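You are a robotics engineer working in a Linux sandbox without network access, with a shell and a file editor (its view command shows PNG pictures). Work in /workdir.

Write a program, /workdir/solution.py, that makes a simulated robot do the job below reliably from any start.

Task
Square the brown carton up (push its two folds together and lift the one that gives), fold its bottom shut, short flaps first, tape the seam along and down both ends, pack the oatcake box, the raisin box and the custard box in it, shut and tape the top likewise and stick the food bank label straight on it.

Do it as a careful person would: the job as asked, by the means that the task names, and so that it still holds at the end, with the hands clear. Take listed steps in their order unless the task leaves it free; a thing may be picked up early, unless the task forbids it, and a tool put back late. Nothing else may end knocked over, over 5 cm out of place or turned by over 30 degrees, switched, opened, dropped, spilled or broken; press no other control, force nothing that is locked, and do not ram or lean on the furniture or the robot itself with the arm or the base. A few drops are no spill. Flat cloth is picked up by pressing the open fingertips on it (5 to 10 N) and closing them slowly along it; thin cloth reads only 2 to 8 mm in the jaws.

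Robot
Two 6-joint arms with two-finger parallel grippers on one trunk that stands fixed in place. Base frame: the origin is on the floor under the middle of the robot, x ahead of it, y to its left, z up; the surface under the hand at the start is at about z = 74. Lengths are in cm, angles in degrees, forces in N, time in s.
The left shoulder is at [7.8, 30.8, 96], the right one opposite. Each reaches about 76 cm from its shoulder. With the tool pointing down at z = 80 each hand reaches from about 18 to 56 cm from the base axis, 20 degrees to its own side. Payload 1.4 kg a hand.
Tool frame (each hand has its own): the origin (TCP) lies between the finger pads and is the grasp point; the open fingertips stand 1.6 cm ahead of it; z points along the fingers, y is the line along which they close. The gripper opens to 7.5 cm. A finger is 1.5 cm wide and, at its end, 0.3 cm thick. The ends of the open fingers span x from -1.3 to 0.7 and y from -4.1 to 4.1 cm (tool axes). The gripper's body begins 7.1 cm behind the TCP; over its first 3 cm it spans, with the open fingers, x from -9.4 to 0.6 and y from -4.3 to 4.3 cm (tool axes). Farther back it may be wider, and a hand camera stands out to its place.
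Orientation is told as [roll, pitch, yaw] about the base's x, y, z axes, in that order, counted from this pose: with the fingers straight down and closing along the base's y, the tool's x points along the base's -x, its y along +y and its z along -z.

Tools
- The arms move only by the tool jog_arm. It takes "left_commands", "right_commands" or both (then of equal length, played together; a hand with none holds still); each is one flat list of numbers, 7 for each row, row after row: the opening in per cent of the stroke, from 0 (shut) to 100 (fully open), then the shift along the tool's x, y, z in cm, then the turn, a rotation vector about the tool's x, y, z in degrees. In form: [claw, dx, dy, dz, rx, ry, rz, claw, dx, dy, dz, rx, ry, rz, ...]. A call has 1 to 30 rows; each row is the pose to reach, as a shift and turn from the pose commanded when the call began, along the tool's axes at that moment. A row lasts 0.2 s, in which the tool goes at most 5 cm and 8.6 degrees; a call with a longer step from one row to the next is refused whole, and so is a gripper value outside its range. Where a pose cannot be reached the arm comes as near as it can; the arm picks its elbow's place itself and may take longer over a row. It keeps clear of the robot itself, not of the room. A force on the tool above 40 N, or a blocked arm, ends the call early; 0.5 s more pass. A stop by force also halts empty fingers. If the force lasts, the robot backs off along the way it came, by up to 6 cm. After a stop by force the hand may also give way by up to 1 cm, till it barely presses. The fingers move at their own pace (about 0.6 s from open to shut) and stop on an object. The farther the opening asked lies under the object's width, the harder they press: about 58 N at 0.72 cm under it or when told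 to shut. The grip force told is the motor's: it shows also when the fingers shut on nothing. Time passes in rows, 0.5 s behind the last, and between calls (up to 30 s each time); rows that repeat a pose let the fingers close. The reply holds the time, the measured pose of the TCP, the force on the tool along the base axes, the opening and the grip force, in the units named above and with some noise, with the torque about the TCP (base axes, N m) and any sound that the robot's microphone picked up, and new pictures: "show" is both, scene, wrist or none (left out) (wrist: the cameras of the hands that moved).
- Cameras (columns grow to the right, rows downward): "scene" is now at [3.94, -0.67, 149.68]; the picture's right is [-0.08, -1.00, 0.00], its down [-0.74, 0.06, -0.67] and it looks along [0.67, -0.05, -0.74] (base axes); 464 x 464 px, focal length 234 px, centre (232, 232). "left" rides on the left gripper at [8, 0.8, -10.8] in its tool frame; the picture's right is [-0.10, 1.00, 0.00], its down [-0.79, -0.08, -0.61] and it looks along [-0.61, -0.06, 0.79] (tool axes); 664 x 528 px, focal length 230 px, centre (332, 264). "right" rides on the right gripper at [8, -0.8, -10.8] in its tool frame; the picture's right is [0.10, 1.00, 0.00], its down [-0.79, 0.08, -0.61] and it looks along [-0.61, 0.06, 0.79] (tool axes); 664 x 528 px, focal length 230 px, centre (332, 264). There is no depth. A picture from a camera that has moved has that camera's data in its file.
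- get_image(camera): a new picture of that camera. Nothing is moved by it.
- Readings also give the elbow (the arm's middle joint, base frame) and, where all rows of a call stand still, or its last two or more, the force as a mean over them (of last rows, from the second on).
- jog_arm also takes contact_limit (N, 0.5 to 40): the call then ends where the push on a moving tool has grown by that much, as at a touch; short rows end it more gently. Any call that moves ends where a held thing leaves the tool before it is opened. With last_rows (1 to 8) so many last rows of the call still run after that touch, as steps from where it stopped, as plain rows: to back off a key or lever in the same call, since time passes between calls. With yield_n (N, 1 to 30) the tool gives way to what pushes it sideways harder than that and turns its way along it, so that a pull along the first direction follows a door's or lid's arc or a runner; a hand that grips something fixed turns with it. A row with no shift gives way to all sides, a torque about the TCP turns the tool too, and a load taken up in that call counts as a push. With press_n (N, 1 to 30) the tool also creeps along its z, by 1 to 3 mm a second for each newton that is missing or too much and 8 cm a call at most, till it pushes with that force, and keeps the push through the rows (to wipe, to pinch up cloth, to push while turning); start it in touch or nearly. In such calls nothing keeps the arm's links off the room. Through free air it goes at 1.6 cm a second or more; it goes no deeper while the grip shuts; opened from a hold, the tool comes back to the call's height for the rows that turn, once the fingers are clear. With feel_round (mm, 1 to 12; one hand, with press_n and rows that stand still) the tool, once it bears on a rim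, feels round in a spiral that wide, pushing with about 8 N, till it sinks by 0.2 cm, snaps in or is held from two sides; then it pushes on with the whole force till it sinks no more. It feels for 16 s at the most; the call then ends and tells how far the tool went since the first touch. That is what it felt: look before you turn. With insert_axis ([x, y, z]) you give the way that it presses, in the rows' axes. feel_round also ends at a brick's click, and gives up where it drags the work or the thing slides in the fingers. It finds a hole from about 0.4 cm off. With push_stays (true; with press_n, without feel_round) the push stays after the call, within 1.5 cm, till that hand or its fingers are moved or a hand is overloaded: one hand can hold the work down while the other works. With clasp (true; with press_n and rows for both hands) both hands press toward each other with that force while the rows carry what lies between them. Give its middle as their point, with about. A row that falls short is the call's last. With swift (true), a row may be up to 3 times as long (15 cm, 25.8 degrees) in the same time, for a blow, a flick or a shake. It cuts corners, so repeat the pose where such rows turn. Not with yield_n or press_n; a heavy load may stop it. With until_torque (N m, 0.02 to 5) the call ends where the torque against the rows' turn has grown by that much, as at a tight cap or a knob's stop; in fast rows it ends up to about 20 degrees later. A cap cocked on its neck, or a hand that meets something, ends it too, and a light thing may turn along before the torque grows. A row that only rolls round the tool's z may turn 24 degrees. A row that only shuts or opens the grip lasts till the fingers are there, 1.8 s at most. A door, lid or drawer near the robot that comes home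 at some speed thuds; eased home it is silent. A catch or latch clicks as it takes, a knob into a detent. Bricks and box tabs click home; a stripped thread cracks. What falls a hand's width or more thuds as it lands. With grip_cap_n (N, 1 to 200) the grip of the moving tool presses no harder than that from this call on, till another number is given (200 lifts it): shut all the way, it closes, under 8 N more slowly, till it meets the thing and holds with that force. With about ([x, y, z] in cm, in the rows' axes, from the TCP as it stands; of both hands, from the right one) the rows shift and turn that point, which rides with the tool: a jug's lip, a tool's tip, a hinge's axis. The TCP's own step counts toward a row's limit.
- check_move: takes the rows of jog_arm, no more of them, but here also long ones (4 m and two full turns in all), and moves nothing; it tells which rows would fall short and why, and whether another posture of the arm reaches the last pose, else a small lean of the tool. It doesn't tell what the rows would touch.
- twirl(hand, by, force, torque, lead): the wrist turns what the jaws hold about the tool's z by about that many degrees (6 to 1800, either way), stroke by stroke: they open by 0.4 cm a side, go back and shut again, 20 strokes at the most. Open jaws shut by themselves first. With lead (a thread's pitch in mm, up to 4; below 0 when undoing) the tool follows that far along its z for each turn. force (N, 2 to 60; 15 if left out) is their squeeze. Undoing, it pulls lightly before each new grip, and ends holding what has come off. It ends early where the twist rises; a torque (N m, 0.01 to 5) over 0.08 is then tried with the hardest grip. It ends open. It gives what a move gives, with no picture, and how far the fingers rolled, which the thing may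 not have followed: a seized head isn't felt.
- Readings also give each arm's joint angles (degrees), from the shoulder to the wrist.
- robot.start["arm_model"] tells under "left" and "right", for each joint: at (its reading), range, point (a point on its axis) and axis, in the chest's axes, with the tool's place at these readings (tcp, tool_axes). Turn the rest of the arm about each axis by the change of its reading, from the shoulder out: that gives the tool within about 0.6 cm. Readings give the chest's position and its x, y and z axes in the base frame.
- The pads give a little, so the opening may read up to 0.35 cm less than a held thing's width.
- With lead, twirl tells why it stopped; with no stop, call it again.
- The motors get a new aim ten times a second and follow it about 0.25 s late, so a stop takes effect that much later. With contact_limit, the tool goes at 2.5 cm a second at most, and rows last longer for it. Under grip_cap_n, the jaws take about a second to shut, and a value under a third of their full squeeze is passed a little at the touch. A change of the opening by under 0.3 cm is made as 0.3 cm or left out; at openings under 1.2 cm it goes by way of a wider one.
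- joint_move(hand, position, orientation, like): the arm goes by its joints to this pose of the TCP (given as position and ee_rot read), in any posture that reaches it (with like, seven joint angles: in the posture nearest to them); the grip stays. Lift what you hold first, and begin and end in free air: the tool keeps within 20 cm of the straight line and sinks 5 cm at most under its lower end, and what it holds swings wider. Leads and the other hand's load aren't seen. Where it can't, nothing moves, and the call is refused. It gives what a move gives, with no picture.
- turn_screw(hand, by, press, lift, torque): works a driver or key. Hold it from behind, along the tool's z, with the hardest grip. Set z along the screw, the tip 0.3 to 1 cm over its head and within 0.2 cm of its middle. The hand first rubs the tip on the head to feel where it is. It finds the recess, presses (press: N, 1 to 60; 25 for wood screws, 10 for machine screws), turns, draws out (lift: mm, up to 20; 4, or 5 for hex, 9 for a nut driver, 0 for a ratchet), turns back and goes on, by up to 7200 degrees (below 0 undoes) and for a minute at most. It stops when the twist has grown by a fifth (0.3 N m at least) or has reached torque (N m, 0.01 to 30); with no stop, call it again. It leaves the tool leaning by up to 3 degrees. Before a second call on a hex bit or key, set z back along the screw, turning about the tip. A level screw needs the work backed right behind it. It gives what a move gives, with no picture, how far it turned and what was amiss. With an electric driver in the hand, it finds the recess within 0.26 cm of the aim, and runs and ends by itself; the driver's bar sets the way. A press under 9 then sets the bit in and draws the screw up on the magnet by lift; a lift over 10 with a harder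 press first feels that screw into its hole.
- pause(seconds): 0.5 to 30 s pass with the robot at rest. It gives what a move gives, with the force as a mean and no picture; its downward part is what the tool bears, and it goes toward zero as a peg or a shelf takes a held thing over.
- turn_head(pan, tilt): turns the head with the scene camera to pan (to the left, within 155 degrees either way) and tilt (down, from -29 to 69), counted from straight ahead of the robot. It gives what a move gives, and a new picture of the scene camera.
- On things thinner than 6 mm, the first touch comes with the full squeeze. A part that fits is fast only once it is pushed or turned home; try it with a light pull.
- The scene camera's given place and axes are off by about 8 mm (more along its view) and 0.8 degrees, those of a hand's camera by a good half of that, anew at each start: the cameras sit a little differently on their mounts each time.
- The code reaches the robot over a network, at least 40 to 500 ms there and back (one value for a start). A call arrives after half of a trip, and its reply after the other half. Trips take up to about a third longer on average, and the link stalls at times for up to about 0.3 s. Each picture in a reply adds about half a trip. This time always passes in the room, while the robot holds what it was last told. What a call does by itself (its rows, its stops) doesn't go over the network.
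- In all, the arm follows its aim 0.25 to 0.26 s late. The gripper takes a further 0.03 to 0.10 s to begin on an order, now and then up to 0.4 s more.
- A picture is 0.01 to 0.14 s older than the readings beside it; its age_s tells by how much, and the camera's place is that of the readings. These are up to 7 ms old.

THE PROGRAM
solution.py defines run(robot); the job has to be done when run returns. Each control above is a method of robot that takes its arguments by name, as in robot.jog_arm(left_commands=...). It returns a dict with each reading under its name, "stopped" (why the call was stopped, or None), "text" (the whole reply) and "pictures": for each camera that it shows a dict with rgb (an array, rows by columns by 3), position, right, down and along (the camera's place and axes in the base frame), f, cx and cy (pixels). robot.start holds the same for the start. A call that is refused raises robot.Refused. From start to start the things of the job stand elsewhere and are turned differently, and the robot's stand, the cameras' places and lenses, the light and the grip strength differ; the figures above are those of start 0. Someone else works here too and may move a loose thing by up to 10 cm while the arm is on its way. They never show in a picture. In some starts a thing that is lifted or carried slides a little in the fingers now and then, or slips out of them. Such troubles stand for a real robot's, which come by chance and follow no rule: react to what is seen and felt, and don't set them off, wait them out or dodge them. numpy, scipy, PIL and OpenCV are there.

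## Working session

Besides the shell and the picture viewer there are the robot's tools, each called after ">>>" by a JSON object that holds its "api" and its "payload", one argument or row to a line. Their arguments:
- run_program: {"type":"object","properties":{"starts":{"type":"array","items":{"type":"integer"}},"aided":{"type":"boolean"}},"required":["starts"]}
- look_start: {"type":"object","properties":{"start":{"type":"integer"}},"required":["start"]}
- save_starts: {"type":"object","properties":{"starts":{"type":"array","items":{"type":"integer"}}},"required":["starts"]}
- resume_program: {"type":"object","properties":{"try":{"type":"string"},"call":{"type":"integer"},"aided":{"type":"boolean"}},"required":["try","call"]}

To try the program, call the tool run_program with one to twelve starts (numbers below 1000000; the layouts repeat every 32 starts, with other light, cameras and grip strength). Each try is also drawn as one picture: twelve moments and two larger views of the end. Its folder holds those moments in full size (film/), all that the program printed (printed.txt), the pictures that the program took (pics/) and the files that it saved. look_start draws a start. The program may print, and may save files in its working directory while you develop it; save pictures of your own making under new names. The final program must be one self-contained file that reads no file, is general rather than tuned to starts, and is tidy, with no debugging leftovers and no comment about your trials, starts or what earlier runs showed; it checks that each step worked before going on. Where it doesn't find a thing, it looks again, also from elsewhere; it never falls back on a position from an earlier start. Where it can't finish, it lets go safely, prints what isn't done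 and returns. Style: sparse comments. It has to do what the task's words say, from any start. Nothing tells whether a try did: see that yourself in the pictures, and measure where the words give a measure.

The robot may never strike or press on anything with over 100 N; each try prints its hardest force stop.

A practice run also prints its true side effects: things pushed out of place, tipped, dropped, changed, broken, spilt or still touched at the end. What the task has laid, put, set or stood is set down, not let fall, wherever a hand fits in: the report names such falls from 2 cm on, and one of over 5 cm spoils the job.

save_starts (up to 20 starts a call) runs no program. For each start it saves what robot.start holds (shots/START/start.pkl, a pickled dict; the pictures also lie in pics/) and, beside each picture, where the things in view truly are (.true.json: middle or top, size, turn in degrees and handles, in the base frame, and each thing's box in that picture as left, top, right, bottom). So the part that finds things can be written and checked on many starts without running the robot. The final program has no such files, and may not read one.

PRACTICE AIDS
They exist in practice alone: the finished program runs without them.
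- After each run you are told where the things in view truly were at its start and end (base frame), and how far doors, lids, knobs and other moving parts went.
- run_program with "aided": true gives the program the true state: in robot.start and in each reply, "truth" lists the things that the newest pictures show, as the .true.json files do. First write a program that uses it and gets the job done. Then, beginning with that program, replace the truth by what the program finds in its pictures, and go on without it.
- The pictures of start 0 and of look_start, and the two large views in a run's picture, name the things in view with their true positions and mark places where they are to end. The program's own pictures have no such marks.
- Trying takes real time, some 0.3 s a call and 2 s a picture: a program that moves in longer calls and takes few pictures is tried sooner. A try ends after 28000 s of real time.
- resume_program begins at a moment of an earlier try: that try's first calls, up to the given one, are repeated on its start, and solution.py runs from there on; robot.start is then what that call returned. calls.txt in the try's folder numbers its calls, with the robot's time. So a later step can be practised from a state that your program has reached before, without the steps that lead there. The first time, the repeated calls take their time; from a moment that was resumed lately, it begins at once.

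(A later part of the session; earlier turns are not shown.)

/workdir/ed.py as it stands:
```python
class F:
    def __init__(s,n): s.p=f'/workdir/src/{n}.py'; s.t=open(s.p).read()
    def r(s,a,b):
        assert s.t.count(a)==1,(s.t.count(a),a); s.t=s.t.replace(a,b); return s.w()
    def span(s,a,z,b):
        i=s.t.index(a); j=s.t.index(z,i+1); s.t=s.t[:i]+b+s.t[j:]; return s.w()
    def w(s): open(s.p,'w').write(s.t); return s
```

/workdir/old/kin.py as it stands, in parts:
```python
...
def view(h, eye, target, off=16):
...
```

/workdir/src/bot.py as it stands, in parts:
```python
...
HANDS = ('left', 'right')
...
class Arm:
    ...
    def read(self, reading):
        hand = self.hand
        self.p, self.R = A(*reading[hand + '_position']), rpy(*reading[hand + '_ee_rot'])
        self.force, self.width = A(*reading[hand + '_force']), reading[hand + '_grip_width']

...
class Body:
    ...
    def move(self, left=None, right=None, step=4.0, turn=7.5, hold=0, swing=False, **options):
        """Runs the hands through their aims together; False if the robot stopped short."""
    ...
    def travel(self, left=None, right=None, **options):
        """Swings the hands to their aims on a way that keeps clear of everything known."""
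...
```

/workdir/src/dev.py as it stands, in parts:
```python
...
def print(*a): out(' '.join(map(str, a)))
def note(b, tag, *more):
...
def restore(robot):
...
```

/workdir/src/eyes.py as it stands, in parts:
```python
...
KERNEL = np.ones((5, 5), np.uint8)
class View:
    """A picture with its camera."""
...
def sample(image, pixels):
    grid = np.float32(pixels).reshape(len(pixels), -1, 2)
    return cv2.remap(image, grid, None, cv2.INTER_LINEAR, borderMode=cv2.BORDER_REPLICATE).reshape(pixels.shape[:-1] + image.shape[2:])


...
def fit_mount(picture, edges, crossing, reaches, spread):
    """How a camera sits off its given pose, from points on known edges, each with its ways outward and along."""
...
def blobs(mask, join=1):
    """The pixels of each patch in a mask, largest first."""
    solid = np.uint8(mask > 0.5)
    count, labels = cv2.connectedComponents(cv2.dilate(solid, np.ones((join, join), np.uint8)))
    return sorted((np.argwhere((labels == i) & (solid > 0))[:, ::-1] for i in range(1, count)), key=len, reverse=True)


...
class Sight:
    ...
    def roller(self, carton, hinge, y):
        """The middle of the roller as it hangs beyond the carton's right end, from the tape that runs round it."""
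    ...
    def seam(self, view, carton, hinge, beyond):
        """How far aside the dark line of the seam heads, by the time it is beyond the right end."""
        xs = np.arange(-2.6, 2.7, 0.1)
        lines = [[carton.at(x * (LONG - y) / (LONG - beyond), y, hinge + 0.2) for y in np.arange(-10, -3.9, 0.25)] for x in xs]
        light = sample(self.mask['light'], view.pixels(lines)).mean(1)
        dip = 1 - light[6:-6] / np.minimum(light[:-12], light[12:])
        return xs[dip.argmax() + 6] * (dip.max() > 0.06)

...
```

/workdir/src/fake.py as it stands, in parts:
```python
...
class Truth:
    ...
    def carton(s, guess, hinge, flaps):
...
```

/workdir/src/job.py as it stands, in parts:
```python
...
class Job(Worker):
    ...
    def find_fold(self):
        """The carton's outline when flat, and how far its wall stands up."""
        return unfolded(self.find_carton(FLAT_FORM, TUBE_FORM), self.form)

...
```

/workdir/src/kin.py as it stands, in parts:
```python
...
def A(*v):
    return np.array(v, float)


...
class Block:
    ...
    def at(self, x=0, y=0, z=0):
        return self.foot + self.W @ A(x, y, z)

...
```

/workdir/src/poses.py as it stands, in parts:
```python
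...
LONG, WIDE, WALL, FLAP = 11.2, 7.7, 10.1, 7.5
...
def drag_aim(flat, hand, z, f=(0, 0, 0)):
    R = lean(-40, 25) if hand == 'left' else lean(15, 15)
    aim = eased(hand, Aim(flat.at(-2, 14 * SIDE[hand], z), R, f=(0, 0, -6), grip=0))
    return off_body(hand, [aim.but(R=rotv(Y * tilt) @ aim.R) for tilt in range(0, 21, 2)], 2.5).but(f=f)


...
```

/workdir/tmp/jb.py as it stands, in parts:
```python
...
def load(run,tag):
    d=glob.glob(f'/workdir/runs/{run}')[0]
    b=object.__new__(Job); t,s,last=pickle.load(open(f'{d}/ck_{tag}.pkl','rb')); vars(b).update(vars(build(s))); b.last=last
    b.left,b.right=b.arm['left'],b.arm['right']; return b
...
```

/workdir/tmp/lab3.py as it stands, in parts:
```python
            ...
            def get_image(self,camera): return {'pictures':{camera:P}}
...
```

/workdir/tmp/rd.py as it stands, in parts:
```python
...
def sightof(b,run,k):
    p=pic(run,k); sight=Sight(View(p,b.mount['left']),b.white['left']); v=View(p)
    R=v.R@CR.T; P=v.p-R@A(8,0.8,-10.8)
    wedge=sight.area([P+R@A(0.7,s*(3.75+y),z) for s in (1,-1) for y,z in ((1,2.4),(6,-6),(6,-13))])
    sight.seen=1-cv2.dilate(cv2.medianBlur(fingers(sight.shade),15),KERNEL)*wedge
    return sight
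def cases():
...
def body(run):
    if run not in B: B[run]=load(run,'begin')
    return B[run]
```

View /workdir/tmp/m.png

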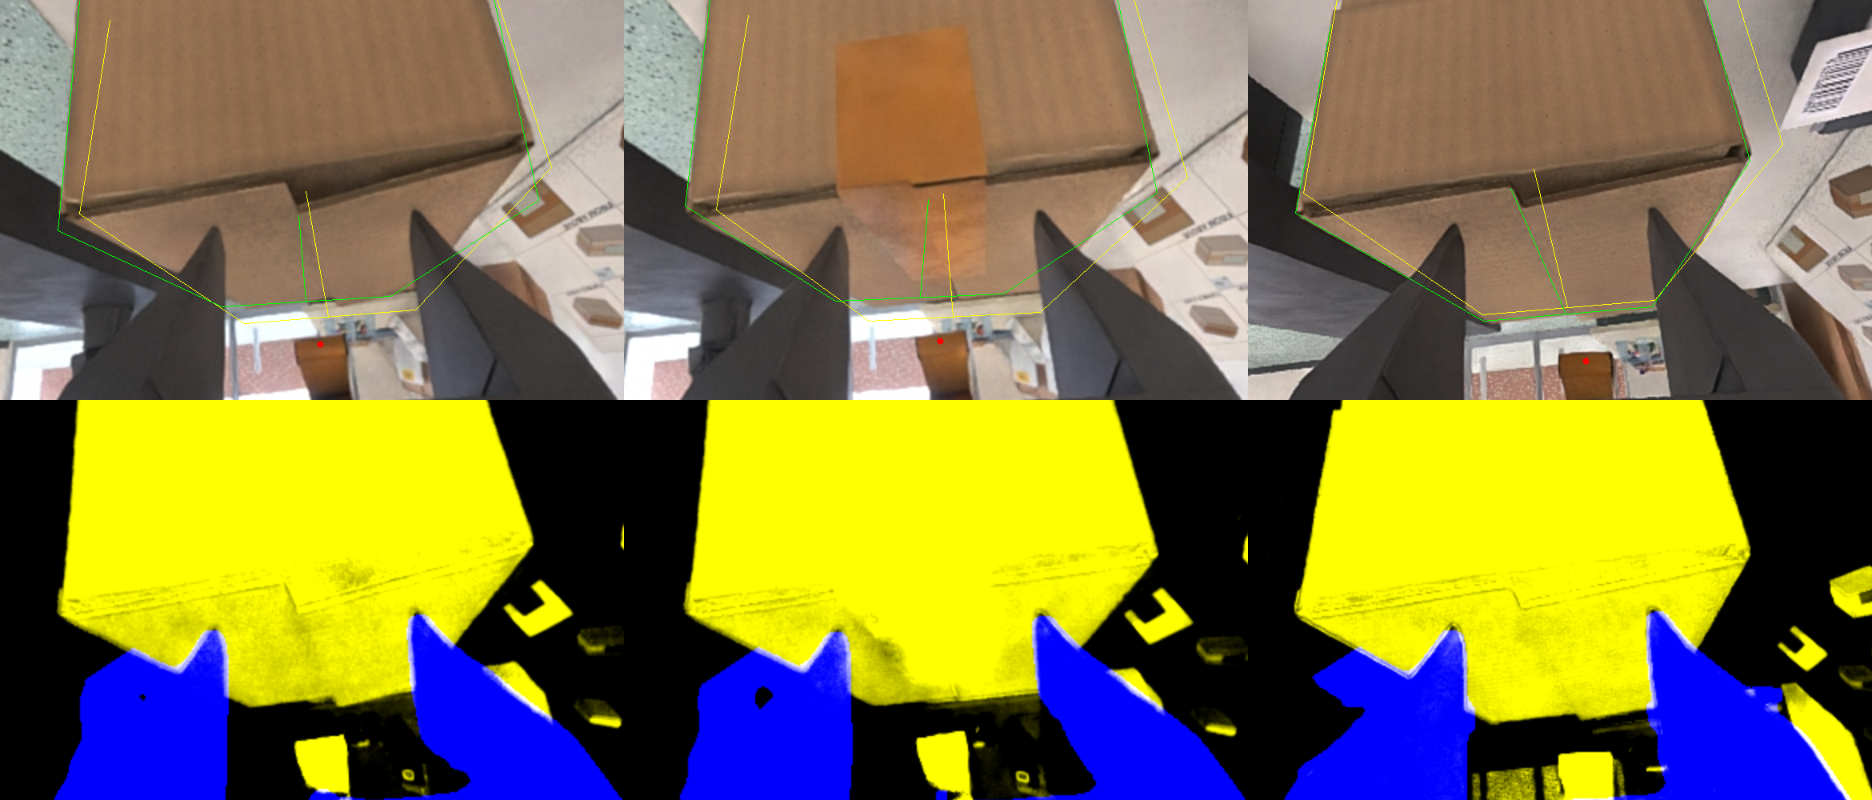

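```bash
cd /workdir && cat > tmp/t2.py <<'E'
exec(open('/workdir/tmp/rd.py').read())
def along(self, carton, hinge, spread, ymin=-6):
    solid = cv2.morphologyEx(np.uint8(self.mask['card'] > 0.5), cv2.MORPH_OPEN, KERNEL)
    _, labels = cv2.connectedComponents(solid)
    own = self.mask['card'] * cv2.dilate(np.uint8(labels == np.bincount(labels[solid > 0]).argmax()), KERNEL)
    def crossing(pixels):
        card = sample(own, pixels)
        inner, outer = (cv2.blur(np.float32(v), (7, 1)) for v in (card, (1 - card) * sample(self.seen, pixels)))
        step = inner[:, :-8] * outer[:, 8:]
        return (step - np.abs(np.arange(-36, 37)) / 150).argmax(1) + 4, step.max(1) > 0.6
    ways = carton.W.T
    edges = [(carton.at(s * WIDE, y, hinge + 0.1), ways[0] * s, ways[1]) for y in np.arange(ymin, 11, 0.5) for s in (1, -1)]
    edges += [(carton.at(s * WIDE, LONG, hinge - z), ways[0] * s, ways[2]) for z in np.arange(0.5, 9, 0.4) for s in (1, -1)]
    edges += [(carton.at(s * x, -LONG, hinge + 0.2), ways[2], ways[0]) for x in np.arange(4, 7.1, 0.3) for s in (1, -1)]
    return View(self.view.picture, fit_mount(self.view.picture, edges, crossing, (3.5, 3, 2, 2), spread))
V={'loose':(A(4,4,4,20,20,20),),'mid':(A(2,2,2,5,5,5),),'tight':(A(1.2,1.2,1.2,2.5,2.5,2.5),),'midfar':(A(2,2,2,5,5,5),-10)}
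C=cases(); R=[]
for run,k,c,h,on,tx,tz in C:
    s=sightof(body(run),run,k); row=[]
    for a in V.values():
        v=along(s,c,h,*a); s.along_seam=lambda *_: v
        r=s.roller(c,h,-LONG-5); r=c.W.T@(r-c.at(z=h)) if r is not None else A(9,9,9)
        row.append((r[0],s.seam(v,c,h,-LONG-4.3),r[2]-tz))
    R.append(row)
R=np.array(R); O=pickle.load(open('rd.pkl','rb')); t=O[:,4]; pickle.dump(R,open('rd2.pkl','wb'))
np.set_printoptions(precision=2)
for i,n in enumerate(V):
    e=R[:,i,0]-t; print(n,round(e.mean(),2),round(e.std(),2),np.percentile(e,[0,1,5,50,95,99,100]),'z',R[:,i,2].mean().round(2),R[:,i,2].std().round(2))
    M=np.column_stack([R[:,i,0]+R[:,i,1]/2,R[:,i,1],O[:,3],np.ones(len(t))]); k=np.linalg.lstsq(M,t,rcond=None)[0]; print('   fit,seam,raw,1',k,(M@k-t).std().round(2))
for c,r,x in zip(C,R,t):
    if abs(r[1,0]-x)>1.3: print(c[0],c[1],r[:,0],r[1,1].round(1),x.round(1),c[2].yaw)
E
python3 tmp/t2.py
```

```text
loose -0.09 0.67 [-2.07 -1.51 -1.16 -0.14  0.99  1.49  2.19] z -0.03 0.28
   fit,seam,raw,1 [ 0.96 -0.85 -0.07  0.1 ] 0.61
mid -0.07 0.81 [-2.67 -1.69 -1.28 -0.15  1.25  2.02  2.77] z -0.04 0.27
   fit,seam,raw,1 [ 0.7  -0.84  0.16  0.04] 0.68
tight -0.07 0.88 [-2.82 -1.76 -1.4  -0.17  1.39  2.07  2.92] z -0.06 0.28
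   fit,seam,raw,1 [ 0.47 -0.76  0.38  0.01] 0.69
midfar -0.04 0.77 [-2.37 -1.5  -1.16 -0.11  1.19  2.21  2.77] z -0.03 0.27
   fit,seam,raw,1 [ 0.76 -0.87  0.1   0.05] 0.67
142_start12 842_left [-1.1  -1.   -0.85 -0.85] -0.5 0.5 7.1
142_start16 711_left [-2.4  -2.55 -2.5  -1.8 ] -1.0 -1.2 1.5
142_start3 1565_left [0.4  0.25 0.15 0.65] -0.6 1.6 3.8
144_start18 639_left [2.55 2.35 2.35 2.35] -0.9 3.8 7.9
144_start23 370_left [-2.9  -3.95 -4.4  -3.65] 0.0 -2.6 1.5
144_start23 697_left [-4.1  -4.7  -4.85 -4.4 ] -0.0 -2.0 1.1
144_start23 757_left [-3.2  -3.65 -3.8  -2.75] 0.0 -1.9 0.7
144_start47 646_left [1.  0.8 0.7 0.8] -1.1 2.2 7.1
147_start64 666_left [-0.55 -0.65 -0.65 -0.5 ] -0.9 1.1 5.6
147_start66 248_left [1.   1.75 2.05 1.75] 0.0 -0.2 -6.0
147_start73 264_left [2.05 3.25 3.4  3.25] 0.0 0.5 -3.7
147_start74 278_left [0.85 1.   0.85 1.  ] 0.0 -0.5 -4.9
147_start77 654_left [0.95 0.85 0.65 1.05] -0.3 2.2 5.6
147_start90 646_left [-1.25 -0.65 -1.25 -0.35] -0.0 -2.5 -1.9
147_start90 704_left [-0.35 -0.35 -0.8  -0.2 ] -0.3 -2.5 -3.0
147_start94 339_left [-0.9  -0.7  -0.75 -0.7 ] 1.0 -2.1 -6.8
154_start80 626_left [-3.1 -3.3 -3.4 -2.8] -1.3 -1.9 3.4
159_start1026 278_left [1.3  1.9  2.05 1.9 ] 0.0 -0.9 -7.9
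159_start1046 281_left [-1.25 -1.1  -0.9  -1.1 ] 0.9 -2.5 -7.9
159_start1046 374_left [-1.25 -1.1  -0.8  -1.1 ] 0.0 -2.7 -7.1
167_start1046 459_left [-0.35 -0.05 -0.05 -0.05] 0.0 -1.8 -1.1
167_start2050 311_left [0.25 1.3  1.45 1.  ] 0.0 -0.1 0.0
167_start2051 698_left [-0.2 -0.4 -0.5 -0.4] -0.8 1.3 5.3
167_start2059 654_left [-1.3  -1.55 -1.5  -1.55] -0.9 -0.1 4.9
167_start2070 367_left [-1.1  -0.35 -0.2  -0.8 ] 0.0 -1.8 -1.5
167_start2070 424_left [-1.25 -0.35  0.1  -0.8 ] 0.0 -1.9 -3.4
```

```bash
cd /workdir && cat > tmp/t4.py <<'E'
exec(open('/workdir/tmp/rd.py').read())
C=cases(); R=pickle.load(open('rd2.pkl','rb')); O=pickle.load(open('rd.pkl','rb')); yaw=np.array([c[2].yaw for c in C]); t=O[:,4]-0.135*yaw
np.set_printoptions(precision=2)
for i in range(4):
    e=R[:,i,0]-t; print(i,round(e.mean(),2),round(e.std(),2),np.percentile(e,[0,1,5,50,95,99,100]))
    M=np.column_stack([R[:,i,0]+R[:,i,1]/2,R[:,i,1],O[:,3],yaw,np.ones(len(t))]); k=np.linalg.lstsq(M,t,rcond=None)[0]; print('   fit,seam,raw,yaw,1',k,(M@k-t).std().round(2))
E
python3 tmp/t4.py; grep "t5[89][0-9]\|t57[0-9]\|t60[0-9]" runs/167_start2070/full.txt | grep -v "t1[0-9][0-9][0-9]" | cut -c1-190
```

```text
0 -0.13 0.43 [-1.93 -1.08 -0.82 -0.15  0.5   1.08  1.79]
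   fit,seam,raw,yaw,1 [ 0.84 -0.5   0.08  0.03  0.1 ] 0.39
1 -0.1 0.57 [-2.53 -1.18 -0.95 -0.15  0.78  1.62  2.28]
   fit,seam,raw,yaw,1 [ 0.74 -0.57  0.14  0.04  0.07] 0.47
2 -0.11 0.64 [-2.68 -1.51 -1.05 -0.13  0.96  1.56  2.43]
   fit,seam,raw,yaw,1 [ 0.64 -0.58  0.23  0.04  0.06] 0.5
3 -0.08 0.53 [-2.23 -1.16 -0.79 -0.1   0.77  1.76  2.28]
   fit,seam,raw,yaw,1 [ 0.76 -0.55  0.13  0.04  0.06] 0.46
[held t570] Le[0.1 0. -0.3] bbf=84 lbf=94 lw=87 rbf=96
[unmoved t575] tape gun [0.5 -0.8] 0.50 Le[0.1 0. -0.3] Re[-0.  0.2 0.1] bbf=84 lbf=94 lw=87 rbf=96
[gun t582] 2.18 Le[0.1 -0. -0.3] Re[0. -0.3 0.7] bbf=84 lbf=94 lw=87 rbf=96
[gunup t584] red[49.3, -49.8, 83.8] y25 t1 [43.7 -55.1 83.9] Le[0.  0. -0.3] Re[0.2 -0. -0.2] bbf=84 lbf=94 lw=87 rbf=96
  ! t591 heard: thud, thud
  ! t591 stopped in row 30 (left hand): the force on the tool passed its limit at 40 N (the readings are from after the stop); the commanded pose is now the measured one
[error t591] Le[0. 0. 0.] Re[0. 0. 0.] bbf=73 fbf=82 lbf=94 rbf=96
[align t593] left [0.1 -0.2 1.7] [1.7 2.1 -1.3] Le[-0.1 0.3 -1. ] Re[0. -0. 0.] bbf=53 fbf=53 lbf=94 lw=87 rbf=96
[align t594] left [0. -0.1 0.8] [0.7 1. -0.8] Le[-0.1 0.2 -0.2] Re[0. -0. 0.] bbf=53 fbf=53 lbf=94 lw=87 rbf=96
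[survey t602] fee[63.1 7.3]-9 cus[27.2 42.7]89 rai[36.7 43.7]-90 oat[32.3 31.6]-2 gun[51.4 -43.7]55 lw=87
[fetch t602] (0, 0) [51.4 -43.7 74. ] 54.70 1.28 red[50.3, -47.1, 76.9] y56 t0 [44. -52. 74.] 40 3.84 lw=87
```

```bash
cd /workdir && python3 - <<'E'
from ed import F
e=F('eyes')
e.r("""            card = sample(self.mask['card'], pixels)
            inner, outer""","""            card = sample(self.mask['card'] * cv2.dilate(own, KERNEL), pixels)
            inner, outer""")
e.r("""        ways = carton.W.T
""","""        ways, own = carton.W.T, np.zeros_like(self.seen)
        columns, rows = blobs(cv2.morphologyEx(self.mask['card'], cv2.MORPH_OPEN, KERNEL))[0].T
        own[rows, columns] = 1
""")
E
cat > src/x5.py <<'E'
def run(robot):
    b = restore(robot); flat, angle = b.find_fold()
    b.travel(*(drag_aim(flat, h, 6) for h in HANDS))
    for z in (6, 4, 3, 2, 1.5, 1, 0.6, 0.2):
        b.move(*(drag_aim(flat, h, z) for h in HANDS)); note(b, 'done', z, b.left.force, b.right.force, b.last['right_wrist_torque'])
    robot.get_image(camera='scene'); robot.get_image(camera='left'); robot.turn_head(pan=150, tilt=-20)
E
python3 mk.py 167_start2066@room loud=done x5; grep -n " 58[0-9]\.\| 59[0-9]\." runs/167_start2070/calls.txt
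```

```text
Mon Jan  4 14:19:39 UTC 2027
resume 167_start2066 call ['75', '105.5', 's', 'jog_arm'] 105.5
undefined: set()
290:290 581.6 s jog_arm
291:291 583.5 s jog_arm
292:292 590.6 s jog_arm
293:293 593.1 s jog_arm
294:294 594.2 s joint_move
295:295 596.5 s jog_arm
```

```bash
cd /workdir && ls && wc -l src/*.py && cat fin.py && grep -n "def " src/job.py
```

```text
__pycache__
dry.py
dry2.py
ed.py
fin.py
lg.sh
m.py
mk.py
mk.sh
old
pics
pt.py
runs
shots
solution.py
src
src_bak1
src_bak108
src_bak123
src_bak130
src_bak141
src_bak143
src_bak147
src_bak154
src_bak158
src_bak2
src_bak3
start0
tmp
v.py
   244 src/bot.py
    63 src/dev.py
   481 src/eyes.py
    67 src/fake.py
    14 src/final.py
  1044 src/job.py
   174 src/kin.py
    12 src/main.py
   213 src/poses.py
     4 src/x.py
     7 src/x1.py
     1 src/x2.py
    13 src/x3.py
     5 src/x4.py
     6 src/x5.py
  2348 total
import re,os,subprocess,sys
os.chdir('/workdir')
s=''.join(open(f'src/{f}.py').read() for f in ['kin','bot','poses','eyes','job','final'])
s=re.sub(r'^ *note\(.*\n','',s,flags=re.M)
out=sys.argv[1] if sys.argv[1:] else 'solution.py'
open(out,'w').write(s); subprocess.run(['python3','-m','py_compile',out]); print(len(s.split('\n')),'lines; note' , s.count('note('))
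6:    def __init__(self, robot):
15:    def slack(self, hand, aims, *without):
27:    def go(self, left=None, right=None, **options):
31:    def one(self, hand, aims, **options):
34:    def both(self, aims, **options):
37:    def leave(self, hand):
41:    def wait(self, seconds):
44:    def look(self):
50:    def peer(self, hand):
58:    def seek(self, name, finder):
75:    def survey(self):
85:    def find_gun(self):
86:        def finder(sight):
93:    def find_label(self, needed):
94:        def finder(sight):
100:    def likeliest(self, sight, forms, guesses=()):
104:    def find_carton(self, *forms):
111:    def expect(self, place, form=None):
115:    def unmoved(self, name, old, new, within):
121:    def confirm_carton(self):
125:    def back_off(self):
147:    def attempt(self, step, *args, tries=8):
162:    def begin(self):
169:    def make_room(self):
195:    def spot(self):
203:    def verge(self):
207:    def grasps(self, name, options):
216:    def lift_box(self, name, grasp):
238:    def release(self, by):
242:    def set_box(self, name, place, grasp):
249:    def parking(self, name, grasp, handy):
265:    def park(self, name):
276:    def draw(self, name):
291:    def clear_table(self):
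305:    def opening_slack(self, flat):
321:    def flat_place(self, flat):
331:    def drag(self, flat, place, angle):
343:    def find_fold(self):
347:    def lay_out(self):
359:    def pin(self, flat):
361:        def aim(x, z, press=0):
391:    def see_fold(self, flat):
401:    def square_up(self):
430:    def tip_up(self, lying, spot):
454:    def stand_up(self, hinge, form):
474:    def clasp(self, aim, force):
487:    def swing(self, goal, turn, lying=False):
489:        def aim(h, out, f, t=0, up=0):
504:    def shove(self, by):
517:    def position(self, place=None, taped_end=False):
533:    def topple(self):
535:        def aim(h, out, f, angle=0):
553:    def touch_flaps(self, aims, confirm=True):
562:    def crease(self, carton, long, hands, angles, brace=None):
588:    def feel_flap(self, carton, start):
598:    def leave_flaps(self, carton, long, angles):
601:    def fold_short(self):
603:        def within_reach(hand):
623:    def long_flaps(self):
630:    def fold_far(self, carton, start):
632:        def flap(*more):
635:        def wall(*more):
646:    def fold_near(self, carton, start):
648:        def press(z, f=0):
660:    def fold_near_packed(self, carton, start):
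662:        def short(*more):
679:    def fold_far_packed(self, carton, start):
681:        def far(*more):
684:        def near(*more):
697:    def fold_long(self):
712:    def hold(self, carton):
726:    def confirm_gun(self, gun):
729:    def swivel_gun(self, to):
731:        def within_reach(t, turn):
751:    def gun_slack(self, gun):
754:    def gun_station(self, gun):
763:    def grip_gun(self, gun, width):
773:    def lay_gun(self, place, aim, *away):
783:    def fetch_gun(self, gun):
785:        def carried(aim, place):
790:        def rating(aim, place):
813:    def ready_gun(self):
826:    def stow_gun(self):
836:    def take_gun(self):
850:    def run_tape(self, carton):
852:        def aim(y, *more):
856:        def roll(y, z, fy=0, fz=0, **options):
909:    def tape_end(self, second):
929:    def put_in(self, name):
958:    def inside(self, name):
963:    def pack(self, name):
972:    def take_label(self):
974:        def rating(hand, tilt):
994:    def stick_label(self):
1022:    def smooth_label(self):
1035:    def plan(self):
1036:        def shut(end):
```

```bash
cd /workdir && sed -n 1,430p src/job.py
```

```text
# ---------------------------------------------------------------- looking and recovering

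class Worker(Body):
    def __init__(self, robot):
        super().__init__(robot)
        self.packed, self.missed, self.put_down = [], [], None
        self.form, self.hinge, self.limp, self.fallen = FLAT_FORM, None, True, False
        self.label = self.gun_home = self.feeder_home = self.holder = None
        pictures = robot.start['pictures']
        self.white = {hand: table_shade(View(pictures[hand]))[1] for hand in HANDS}
        self.mount = {hand: find_hand_mount(pictures[hand], self.white[hand], self.arm[hand]) for hand in HANDS}

    def slack(self, hand, aims, *without):
        """The least room, in cm, that these aims leave to the joints' limits and to things not meant to be touched."""
        least = np.inf
        for aim in aims:
            q, margin = aim.joints(hand)
            if margin < 0:
                return margin - 10
            s = balls(hand, q, (aim.grip or 0) * 0.075)
            asked = balls(hand, q + give(hand, q, aim.p, aim.f)) if aim.f.any() else s
            least = min(least, margin / 3, off_plate(s), off_plate(asked), *(b.gap(s) for b in self.blocks(*without)[1:]))
        return least

    def go(self, left=None, right=None, **options):
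        if not self.move(left, right, **options):
            raise Trouble('an arm was stopped')

    def one(self, hand, aims, **options):
        self.go(**{hand: aims}, **options)

    def both(self, aims, **options):
        self.go(*map(aims, HANDS), **options)

    def leave(self, hand):
        way, self.arm[hand].way_out = self.arm[hand].way_out, []
        self.one(hand, way, step=1.5)

    def wait(self, seconds):
        self.take(self.robot.pause(seconds=seconds))

    def look(self):
        view = View(self.robot.get_image(camera='scene')['pictures']['scene'], self.mount['scene'])
        arms = np.vstack([self.shape(h, ik(h, arm.p, arm.R)[0]) for h, arm in self.arm.items()])
        self.sight = Sight(view, table_shade(view)[0], arms)
        return self.sight

    def peer(self, hand):
        """A look through a hand's camera, with the dark fingers left out."""
        sight = Sight(View(self.robot.get_image(camera=hand)['pictures'][hand], self.mount[hand]), self.white[hand])
        arm = self.arm[hand]
        wedge = sight.area([arm.point(A(0.7, s * (arm.width / 2 + y), z)) for s in (1, -1) for y, z in ((1, 2.4), (6, -6), (6, -13))])
        sight.seen = 1 - cv2.dilate(cv2.medianBlur(fingers(sight.shade), 15), KERNEL) * wedge
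        return sight

    def seek(self, name, finder):
        """Finds a thing in the newest picture, or else from other places."""
        found = finder(self.sight)
        for pan, tilt in ((25, 62), (-25, 62)):
            if found is None:
                self.take(self.robot.turn_head(pan=pan, tilt=tilt))
                found = finder(self.look())
                self.take(self.robot.turn_head(**HEAD))
        for hand in HANDS:
            if found is None:
                self.travel(**{hand: LOOKOUT[hand]})
                found = finder(self.peer(hand))
                self.rest()
        if found is None:
            raise Trouble(f'the {name} is not to be seen as it should be')
        return found

    def survey(self):
        self.rest()
        self.look()
        for name in BOXES:
            if name not in self.packed:
                self.things[name] = self.seek(name, lambda sight: sight.box(name, self.top))
        self.find_gun()
        self.find_label(self.label is None)
        note(self, 'survey')

    def find_gun(self):
        def finder(sight):
            gun = None if self.fallen else sight.gun(self.top)
            return gun or self.gun_home and sight.tumbled_gun(Block((self.edge + 23, -35, TABLE), 0, (46, 80, 5)), self.things['carton'])

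        self.things['gun'] = self.seek('tape gun', finder)
        self.fallen = isinstance(self.things['gun'], Tumbled)

    def find_label(self, needed):
        def finder(sight):
            return sight.label(Block((self.edge + 36, self.side - 50, TABLE), 0, (36, 100, 5)))

        self.label = self.seek('label', finder) if needed else finder(self.sight) or self.label
        self.things['feeder'] = Block(self.label.at(1.4), self.label.yaw, (14.2, 12, 7.6))

    def likeliest(self, sight, forms, guesses=()):
        fits = [(sight.card(self.top, self.things.get('gun'), form, guess), form) for form, guess in zip_longest(forms, guesses)]
        return max((f for f in fits if f[0] and f[0].fit > (0.8 if f[1] is LYING_FORM else 0.88)), key=lambda f: f[0].fit, default=None)

    def find_carton(self, *forms):
        """Surveys the table and finds the carton in the form it last had, or in the likeliest of those given."""
        self.survey()
        self.things['carton'], self.form = self.seek('carton', lambda sight: self.likeliest(sight, forms or [self.form]))
        note(self, 'carton')
        return self.things['carton']

    def expect(self, place, form=None):
        self.form = form or self.form
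        self.things['carton'] = Block(place.foot, place.yaw, self.form.size)

    def unmoved(self, name, old, new, within):
        note(self, 'unmoved', name, new and (new.foot - old.foot)[:2], new and round(wrap(new.yaw - old.yaw, 180), 1), getattr(new, 'fit', ''))
        if new is None or norm(new.foot - old.foot) > within or abs(wrap(new.yaw - old.yaw, 180)) > 5 * within:
            raise Trouble(f'the {name} has moved')
        return new

    def confirm_carton(self):
        carton = self.things['carton']
        self.unmoved('carton', carton, self.look().card(self.top, self.things.get('gun'), self.form, carton), 1.6)

    def back_off(self):
        """Sets down what a hand still holds and takes both hands clear."""
        for hand, arm in self.arm.items():
            if arm.width < 1 and arm.load:
                arm.held = arm.load = self.put_down = None
                self.fallen |= hand == 'right'
            way, arm.way_out, arm.loose = arm.way_out, [], arm.loose and self.holder is not None
            if not way and norm(arm.p - REST[hand].p) > 4:
                grip = arm.grip if arm.held is not None or arm.grip < 5 and arm.width < 0.15 else min(100, arm.width / 0.075 + 30)
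                here = Aim(arm.p, arm.R, TCP, grip=grip)
                backward = -arm.R[:, 2] * (arm.held is None)
                options = [here.but(by) for by in (backward * 5 + Z * 3, backward * 2 + Z * 5, Z * 5, Z * 2)]
                way = [here, next((aim for aim in options if self.slack(hand, [aim], *self.things) > 0), here)]
            if way:
                self.move(**{hand: way}, step=1.2)
                self.align(arm)
        for _ in range(3):
            try:
                return self.put_down and self.put_down()
            except Trouble as trouble:
                print(f'setting down: {trouble}')

    def attempt(self, step, *args, tries=8):
        for left in reversed(range(tries)):
            try:
                return step(*args)
            except (Trouble, self.robot.Refused, ValueError, IndexError, cv2.error) as trouble:
                note(self, 'error', __import__('traceback').format_exc() if not isinstance(trouble, Trouble) else '')
                print(f'{step.__name__}: {trouble}')
                self.back_off()
                if not left:
                    raise Trouble(trouble) from None


# ---------------------------------------------------------------- the job

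class Job(Worker):
    def begin(self):
        self.rest()
        self.mount['scene'] = find_mount(self.take(self.robot.turn_head(**HEAD))['pictures']['scene'])
        self.edge, self.side = self.look().table()
        self.top = Block((self.edge + 26, self.side - 63, TABLE), 0, (52, 126, 5))
        self.find_carton()

    def make_room(self):
        """Eases the label feeder back a little where it leaves the carton too little room."""
        for _ in range(3):
            self.find_carton()
            label, self.feeder_home = self.label, self.feeder_home or self.label
            by = min(56 - self.things['feeder'].corners()[:, 0].min(), 4 - norm(label.foot - self.feeder_home.foot))
            if by < 0.7:
                return
            way = (-3, 4), (-2.5, -5.7), (1, -5.7), (3.2, -5.7)
            ways = [(hand, [label_aim(label, hand, *at, 0, tilt) for at in way]) for hand in HANDS for tilt in (56, 52)]
            hand, way = max(ways, key=lambda way: min(self.slack(*way, 'feeder'), 2))
            arm, along = self.arm[hand], label.W @ X
            self.travel(**{hand: way[0]})
            self.one(hand, way[1:3], step=2)
            self.steady(hand)
            arm.way_out = way[2::-1]
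            self.one(hand, way[3], step=0.6)
            start, push, lead, moved = arm.point(), 7, 0, []
            while push < 27 and np.ptp(moved or [0]) < by - 0.2:
                self.one(hand, way[3].but(along * lead, p=start, f=along * push - Z * 2), step=0.5)
                moved.append((arm.point() - start) @ along)
                push, lead = (push, lead + 0.3) if moved[-1] > lead + 0.1 else (push + 2, lead)
                note(self, 'feeder', 'food bank label', moved[-1], push)
            self.leave(hand)

    @property
    def spot(self):
        """Where the carton is worked on."""
        limit = self.things['feeder'].corners()[:, 0].min() - 15
        return Block((max(min(39, limit), self.edge + 9), -1, TABLE), 0, self.form.size)

    # ------------------------------------------------------------ boxes

    @property
    def verge(self):
        """How far to the left the boxes have to lie to be out of the way."""
        return min(25.5, self.side - 21)

    def grasps(self, name, options):
        box, rated = self.things[name], []
        for grasp in options:
            aims = [box_aim(box, grasp, up, 100) for up in (0, 5)]
            if min(aim.joints('left')[1] for aim in aims) > 3:
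                room = min(self.slack('left', aims[:1], name), 0.5)
                rated.append((np.abs(grasp) @ (3, 0.5, 2, 0) - room * 25 + self.missed.count((name, grasp)) * 15, room, grasp))
        return [grasp for _, room, grasp in sorted(rated) if room > -0.8]

    def lift_box(self, name, grasp):
        box = self.things[name]
        self.travel(box_aim(box, grasp, 5, 100))
        self.go(box_aim(box, grasp, 3.2))
        box = blend(box, self.unmoved(name, box, self.peer('left').box(name, Block(box.foot, 0, (24, 24, 4))), 3.2), 0.9)
        self.go(box_aim(box, grasp, 2.8))
        self.steady('left')
        self.missed.append((name, grasp))
        self.go(box_aim(box, grasp), step=1)
        if self.left.p[2] > self.left.aim.point(TCP)[2] + 1.4 + abs(grasp[2]) / 40:
            raise Trouble(f'a finger came down on the {name}')
        self.go(box_aim(box, grasp, grip=0), hold=5, grip_cap_n=16)
        note(self, 'box', name, self.left.width)
        if abs(self.left.width - box.size[1]) > 0.7:
            raise Trouble(f'missed the {name}')
        del self.things[name], self.missed[-1]
        aim = self.left.aim
        along = aim.R.T @ box.W
        self.left.held = np.array([[*(aim.at + along @ A(x, 0, 2)), 3] for x in np.linspace(-1, 1, 3) * (box.size[0] / 2 - 2)])
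        self.left.load, self.put_down = (1.2, aim.at), lambda: self.set_box(name, box, grasp)
        self.go(box_aim(box, grasp, 5.5), step=2)

    def release(self, by):
        self.left.held = self.left.load = self.put_down = None
        self.go(self.left.aim.but(grip=min(100, (self.left.width + by) / 0.075)), hold=3)

    def set_box(self, name, place, grasp):
        self.travel(box_aim(place, grasp, 5.5))
        self.go([box_aim(place, grasp, 1.5), box_aim(place, grasp, -0.2)], step=1.2)
        self.release(1.7)
        self.things[name] = place
        self.go(box_aim(place, grasp, 5))

    def parking(self, name, grasp, handy):
        """A free place at the left for a box held so; if handy, one where an upright hand can take it again."""
        box, level = self.things[name], (grasp[0], grasp[1], 0, grasp[3])
        others = self.blocks(name)[1:] + [Block((50, self.verge - 42, TABLE), 0, (70, 80, 5))]
        places = [Block((x, y, TABLE), yaw, box.size) for x in np.arange(max(self.edge + 4.5, 27), 64, 1.5)
                  for y in np.arange(self.side - 4.5, self.verge + 2.5, -1) for yaw in (0, 90, 180, -90)]
        for place in sorted(places, key=lambda b: b.foot[0] - b.foot[1] + abs(wrap(b.yaw - box.yaw)) / 40):
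            rim = place.rim()
            if rim[:, 0].min() < self.edge + 1.5 or rim[:, 1].max() > self.side - 1.5 or min(b.gap(rim) for b in others) < 2.7:
                continue
            slack = [self.slack('left', [box_aim(place, g, up, 97) for up in (0, 5.5)], name)
                     for g in (level, *pack_grasps(name))]
            if slack[0] > 0.5 and (not handy or max(slack[1:]) > 1):
                return place, level
        return None

    def park(self, name):
        options = [(shift, pitch, side, turn) for turn in (0, 180) for shift in (0, 2, -2)
                   for pitch in range(-50, 51, 10) for side in (0, 8, -8)]
        for handy, grasp in product((True, False), self.grasps(name, options)[:6]):
            found = self.parking(name, grasp, handy)
            if found:
                self.lift_box(name, grasp)
                self.set_box(name, *found)
                return True
        return False

    def draw(self, name):
        """Draws a box that the jaws can't take toward the shoulder, under the pad of the farther finger."""
        box = self.things[name]
        back = unit(A(6, 30, TABLE) - box.foot)
        top = eased('left', Aim(box.at(z=box.size[2]) + back * 0.3, lean(heading(-back), 15, -90), TIP + Y * 3.9, grip=100))
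        place = Block(box.foot + back * 10, box.yaw, box.size)
        if place.foot[0] < self.edge + 7 or place.foot[1] > self.side - 7:
            raise Trouble(f'no hold on the {name}')
        self.travel(top.but(back * 2 + Z * 6))
        self.go(top.but(Z * 1.5))
        self.steady('left')
        end = top.but(back * 10)
        self.go([top, top.but(f=-Z * 4), end.but(f=back * 2 - Z * 4), end, end.but(Z * 6)], step=1)
        self.things[name] = place

    def clear_table(self):
        zone = Block((50, self.verge - 40, TABLE), 0, (70, 80, 5))
        for _ in range(8):
            self.find_carton()
            names = [name for name in BOXES if name in self.things and zone.gap(self.things[name].rim()) < 0]
            if not names:
                return
            names.sort(key=lambda name: -self.things[name].foot[1])
            if not any(map(self.park, names)):
                self.draw(names[0])
        raise Trouble('no way to move the boxes aside')

    # ------------------------------------------------------------ squaring up

    def opening_slack(self, flat):
        swept = Block(flat.at(0, 6), flat.yaw, (25.2, 49.4, 15))
        rooms = {name: spacing(b, swept) for name, b in self.things.items() if name != 'carton'}
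        if self.label.foot[1] > flat.at(12.6, 8.5)[1]:
            # Only a short flap comes near, and the label's free end yields to it.
            rooms['feeder'] = max(rooms['feeder'], min(spacing(Block(self.label.at(2.6), self.label.yaw, FEEDER), swept), 0.9))
        room = min(*rooms.values(), flat.at(-14, 6)[0] - self.edge, flat.corners()[:, 0].min() - self.edge + 2)
        if room < 0:
            return room - 3
        tube = Block(flat.at(0, 7.6), flat.yaw, TUBE)
        feel, hold = pin_aims(flat)
        right = [raise_aim(flat, 0.2, a, out) for a, out in ((0, 2.5), (45, 0), (90, 0), (140, 0))]
        right += [upend_aim(tube, 0, *more, grip=100) for more in ((45, -2.5), (27, 2.5, 0))]
        left = min(self.slack('left', [feel.but(Z * 5, f=Z * 0), feel, hold], 'carton'), (flat.foot[0] - 39) / 2, (flat.foot[1] + 20) / 2)
        return min(room, left, self.slack('right', right, 'carton'))

    def flat_place(self, flat):
        places = [Block((x, y, TABLE), yaw, FLAT) for x in np.r_[39:42:0.5, 42:54] for y in range(-20, -3, 2) for yaw in range(-20, 21, 5)]
        places.sort(key=lambda b: norm(b.foot - flat.foot) + abs(b.yaw - flat.yaw) / 6 + abs(b.yaw) / 4 + abs(b.foot[1] + 12) / 3 + 9 * (b.foot[1] < -15))
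        best = -np.inf, None
        for place in places:
            best = max(best, (self.opening_slack(place), place), key=lambda b: b[0])
            if best[0] > 1.2:
                break
        return best

    def drag(self, flat, place, angle):
        above = 6 + 2 * WIDE * sin(angle)
        self.travel(*(drag_aim(flat, h, above) for h in HANDS))
        self.confirm_carton()
        self.both(lambda h: drag_aim(flat, h, 0.2), step=1.5)
        z = {h: self.arm[h].point()[2] - TABLE for h in HANDS}
        way = [blend(flat, place, t) for t in np.linspace(0, 1, 5)]
        pull = {h: unit(drag_aim(place, h, 0).p - drag_aim(flat, h, 0).p + 1e-3) * 3 - Z * 6 for h in HANDS}
        self.both(lambda h: [drag_aim(flat, h, z[h], -Z * 6)] + [drag_aim(b, h, z[h], pull[h]) for b in way], step=1.2)
        self.both(lambda h: [drag_aim(place, h, z[h], -Z * 3), drag_aim(place, h, z[h]), drag_aim(place, h, above)])
        self.things['carton'] = Block(place.foot, place.yaw, FLAT + Z * (above - 6))

    def find_fold(self):
        """The carton's outline when flat, and how far its wall stands up."""
        return unfolded(self.find_carton(FLAT_FORM, TUBE_FORM), self.form)

    def lay_out(self):
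        """Slides the carton, while it is still about flat, to where both hands can open it."""
        flat, angle = self.find_fold()
        for _ in range(3 * (angle < 35)):
            slack, place = self.flat_place(flat)
            note(self, 'lay', place.foot, place.yaw, slack, self.opening_slack(flat))
            if self.opening_slack(flat) > min(slack - 0.5, 0.7) and abs(flat.yaw) < 22:
                break
            self.drag(flat, place, angle)
            flat, angle = self.find_fold()
        return flat, angle

    def pin(self, flat):
        """Gets the left fingertip onto the lower layer; returns the table's height as the right one reads it."""
        def aim(x, z, press=0):
            return feel.but(flat.W @ A(x + 1.6, 0, z), f=-Z * press)

        (feel, hold), over = pin_aims(flat), raise_aim(flat, 0, 0, 2.5)
        self.travel(aim(-1.6, 5), over.but(Z * 8))
        self.confirm_carton()
        self.go(aim(-1.6, -0.8), over.but(-Z * 0.6), step=1.2)
        z, floor = (self.arm[h].point()[2] - TABLE for h in HANDS)
        self.go(aim(-1.6, z, 11))
        bare, x, up = self.left.point()[2], 1.0, 0.45
        for least in (0.2, 0.12, 0.12, 0.12, 0.12):
            self.left.way_out = [aim(x, z + 0.7), aim(x - 2.5, z + 2), aim(x - 2.5, 7)]
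            self.go([aim(x - 2.6, z + up + 0.4), aim(x - 1.8, z + up), aim(x, z + up)], step=0.5)
            height = self.left.point()[2] - TABLE - z
            self.go(aim(x, z + 0.35, 11))
            thickness = self.left.point()[2] - bare
            note(self, 'pin', height, thickness)
            if least < thickness < 0.55:
                hold = hold.but(p=self.left.aim.p)
                self.go(hold, turn=3)
                self.left.way_out = [hold.but(flat.W @ A(*by), f=Z * 0) for by in ((0, 0, 0.4), (-2, 0, 1.7), (-3, 0, 7))]
                note(self, 'pinned', hold.f)
                return floor
            self.go([aim(x, z + 2), aim(x - 2.6, z + 2)], step=1)
            if thickness < 0.55:
                x, up = x + 0.8, up + (0.7 - height) * (thickness < 0.12)
            else:
                up -= max(height - 0.85, 0.2)
        raise Trouble('found no hold on the lower layer')

    def see_fold(self, flat):
        """Like find_fold, with the hands staying on the carton."""
        guesses = flat, Block(flat.at(0, 7.6), flat.yaw, TUBE)
        carton, self.form = self.likeliest(self.look(), (FLAT_FORM, TUBE_FORM), guesses) or (None, self.form)
        if carton is None:
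            raise Trouble('lost sight of the carton')
        self.things['carton'] = carton
        note(self, 'carton')
        return unfolded(carton, self.form)

    def square_up(self):
        flat, angle = self.lay_out()
        if angle > 74:
            return
        floor = self.pin(flat)
        flat, angle = self.see_fold(flat)
        self.go(right=[raise_aim(flat, floor + 0.25, max(angle - 20, 0), out) for out in (2, -2.4)], step=0.6)
        touch = (self.right.aim.p - self.right.point()) @ flat.W @ Y - 2 if angle < 5 else 0
        note(self, 'under', touch)
        self.go(right=[raise_aim(flat, floor, max(a, angle - 20), touch * (1 - a / 90), 6 if a < 5 else 4.5)
                       for a in (0, 3, 10, 20, 30, 45, 60)], step=1.2)
        note(self, 'raised')
        if self.see_fold(flat)[1] < 40:
            raise Trouble('the fold did not come up')
        bend = 139
        for _ in range(2):
            self.go(right=[raise_aim(flat, floor, a, 0, 4) for a in np.linspace(75, bend, 6)], step=1.2)
            note(self, 'bent', bend)
            self.wait(8)
            self.go(right=[raise_aim(flat, floor, a, 1) for a in (bend - 10, 112, 100)] + [raise_aim(flat, floor, 88, 5)], step=1.5)
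            angle = self.see_fold(flat)[1]
            if not 55 < angle < 88:
                break
            bend = min(bend + (91 - angle) * 1.5, 152)
        self.go(right=self.right.aim.but((0, -3, 3)))
        self.leave('left')
        if self.find_fold()[1] < 70:  # stiff card stays a little askew till the short flaps hold it
            raise Trouble('the carton does not stay open')

    def tip_up(self, lying, spot):
```

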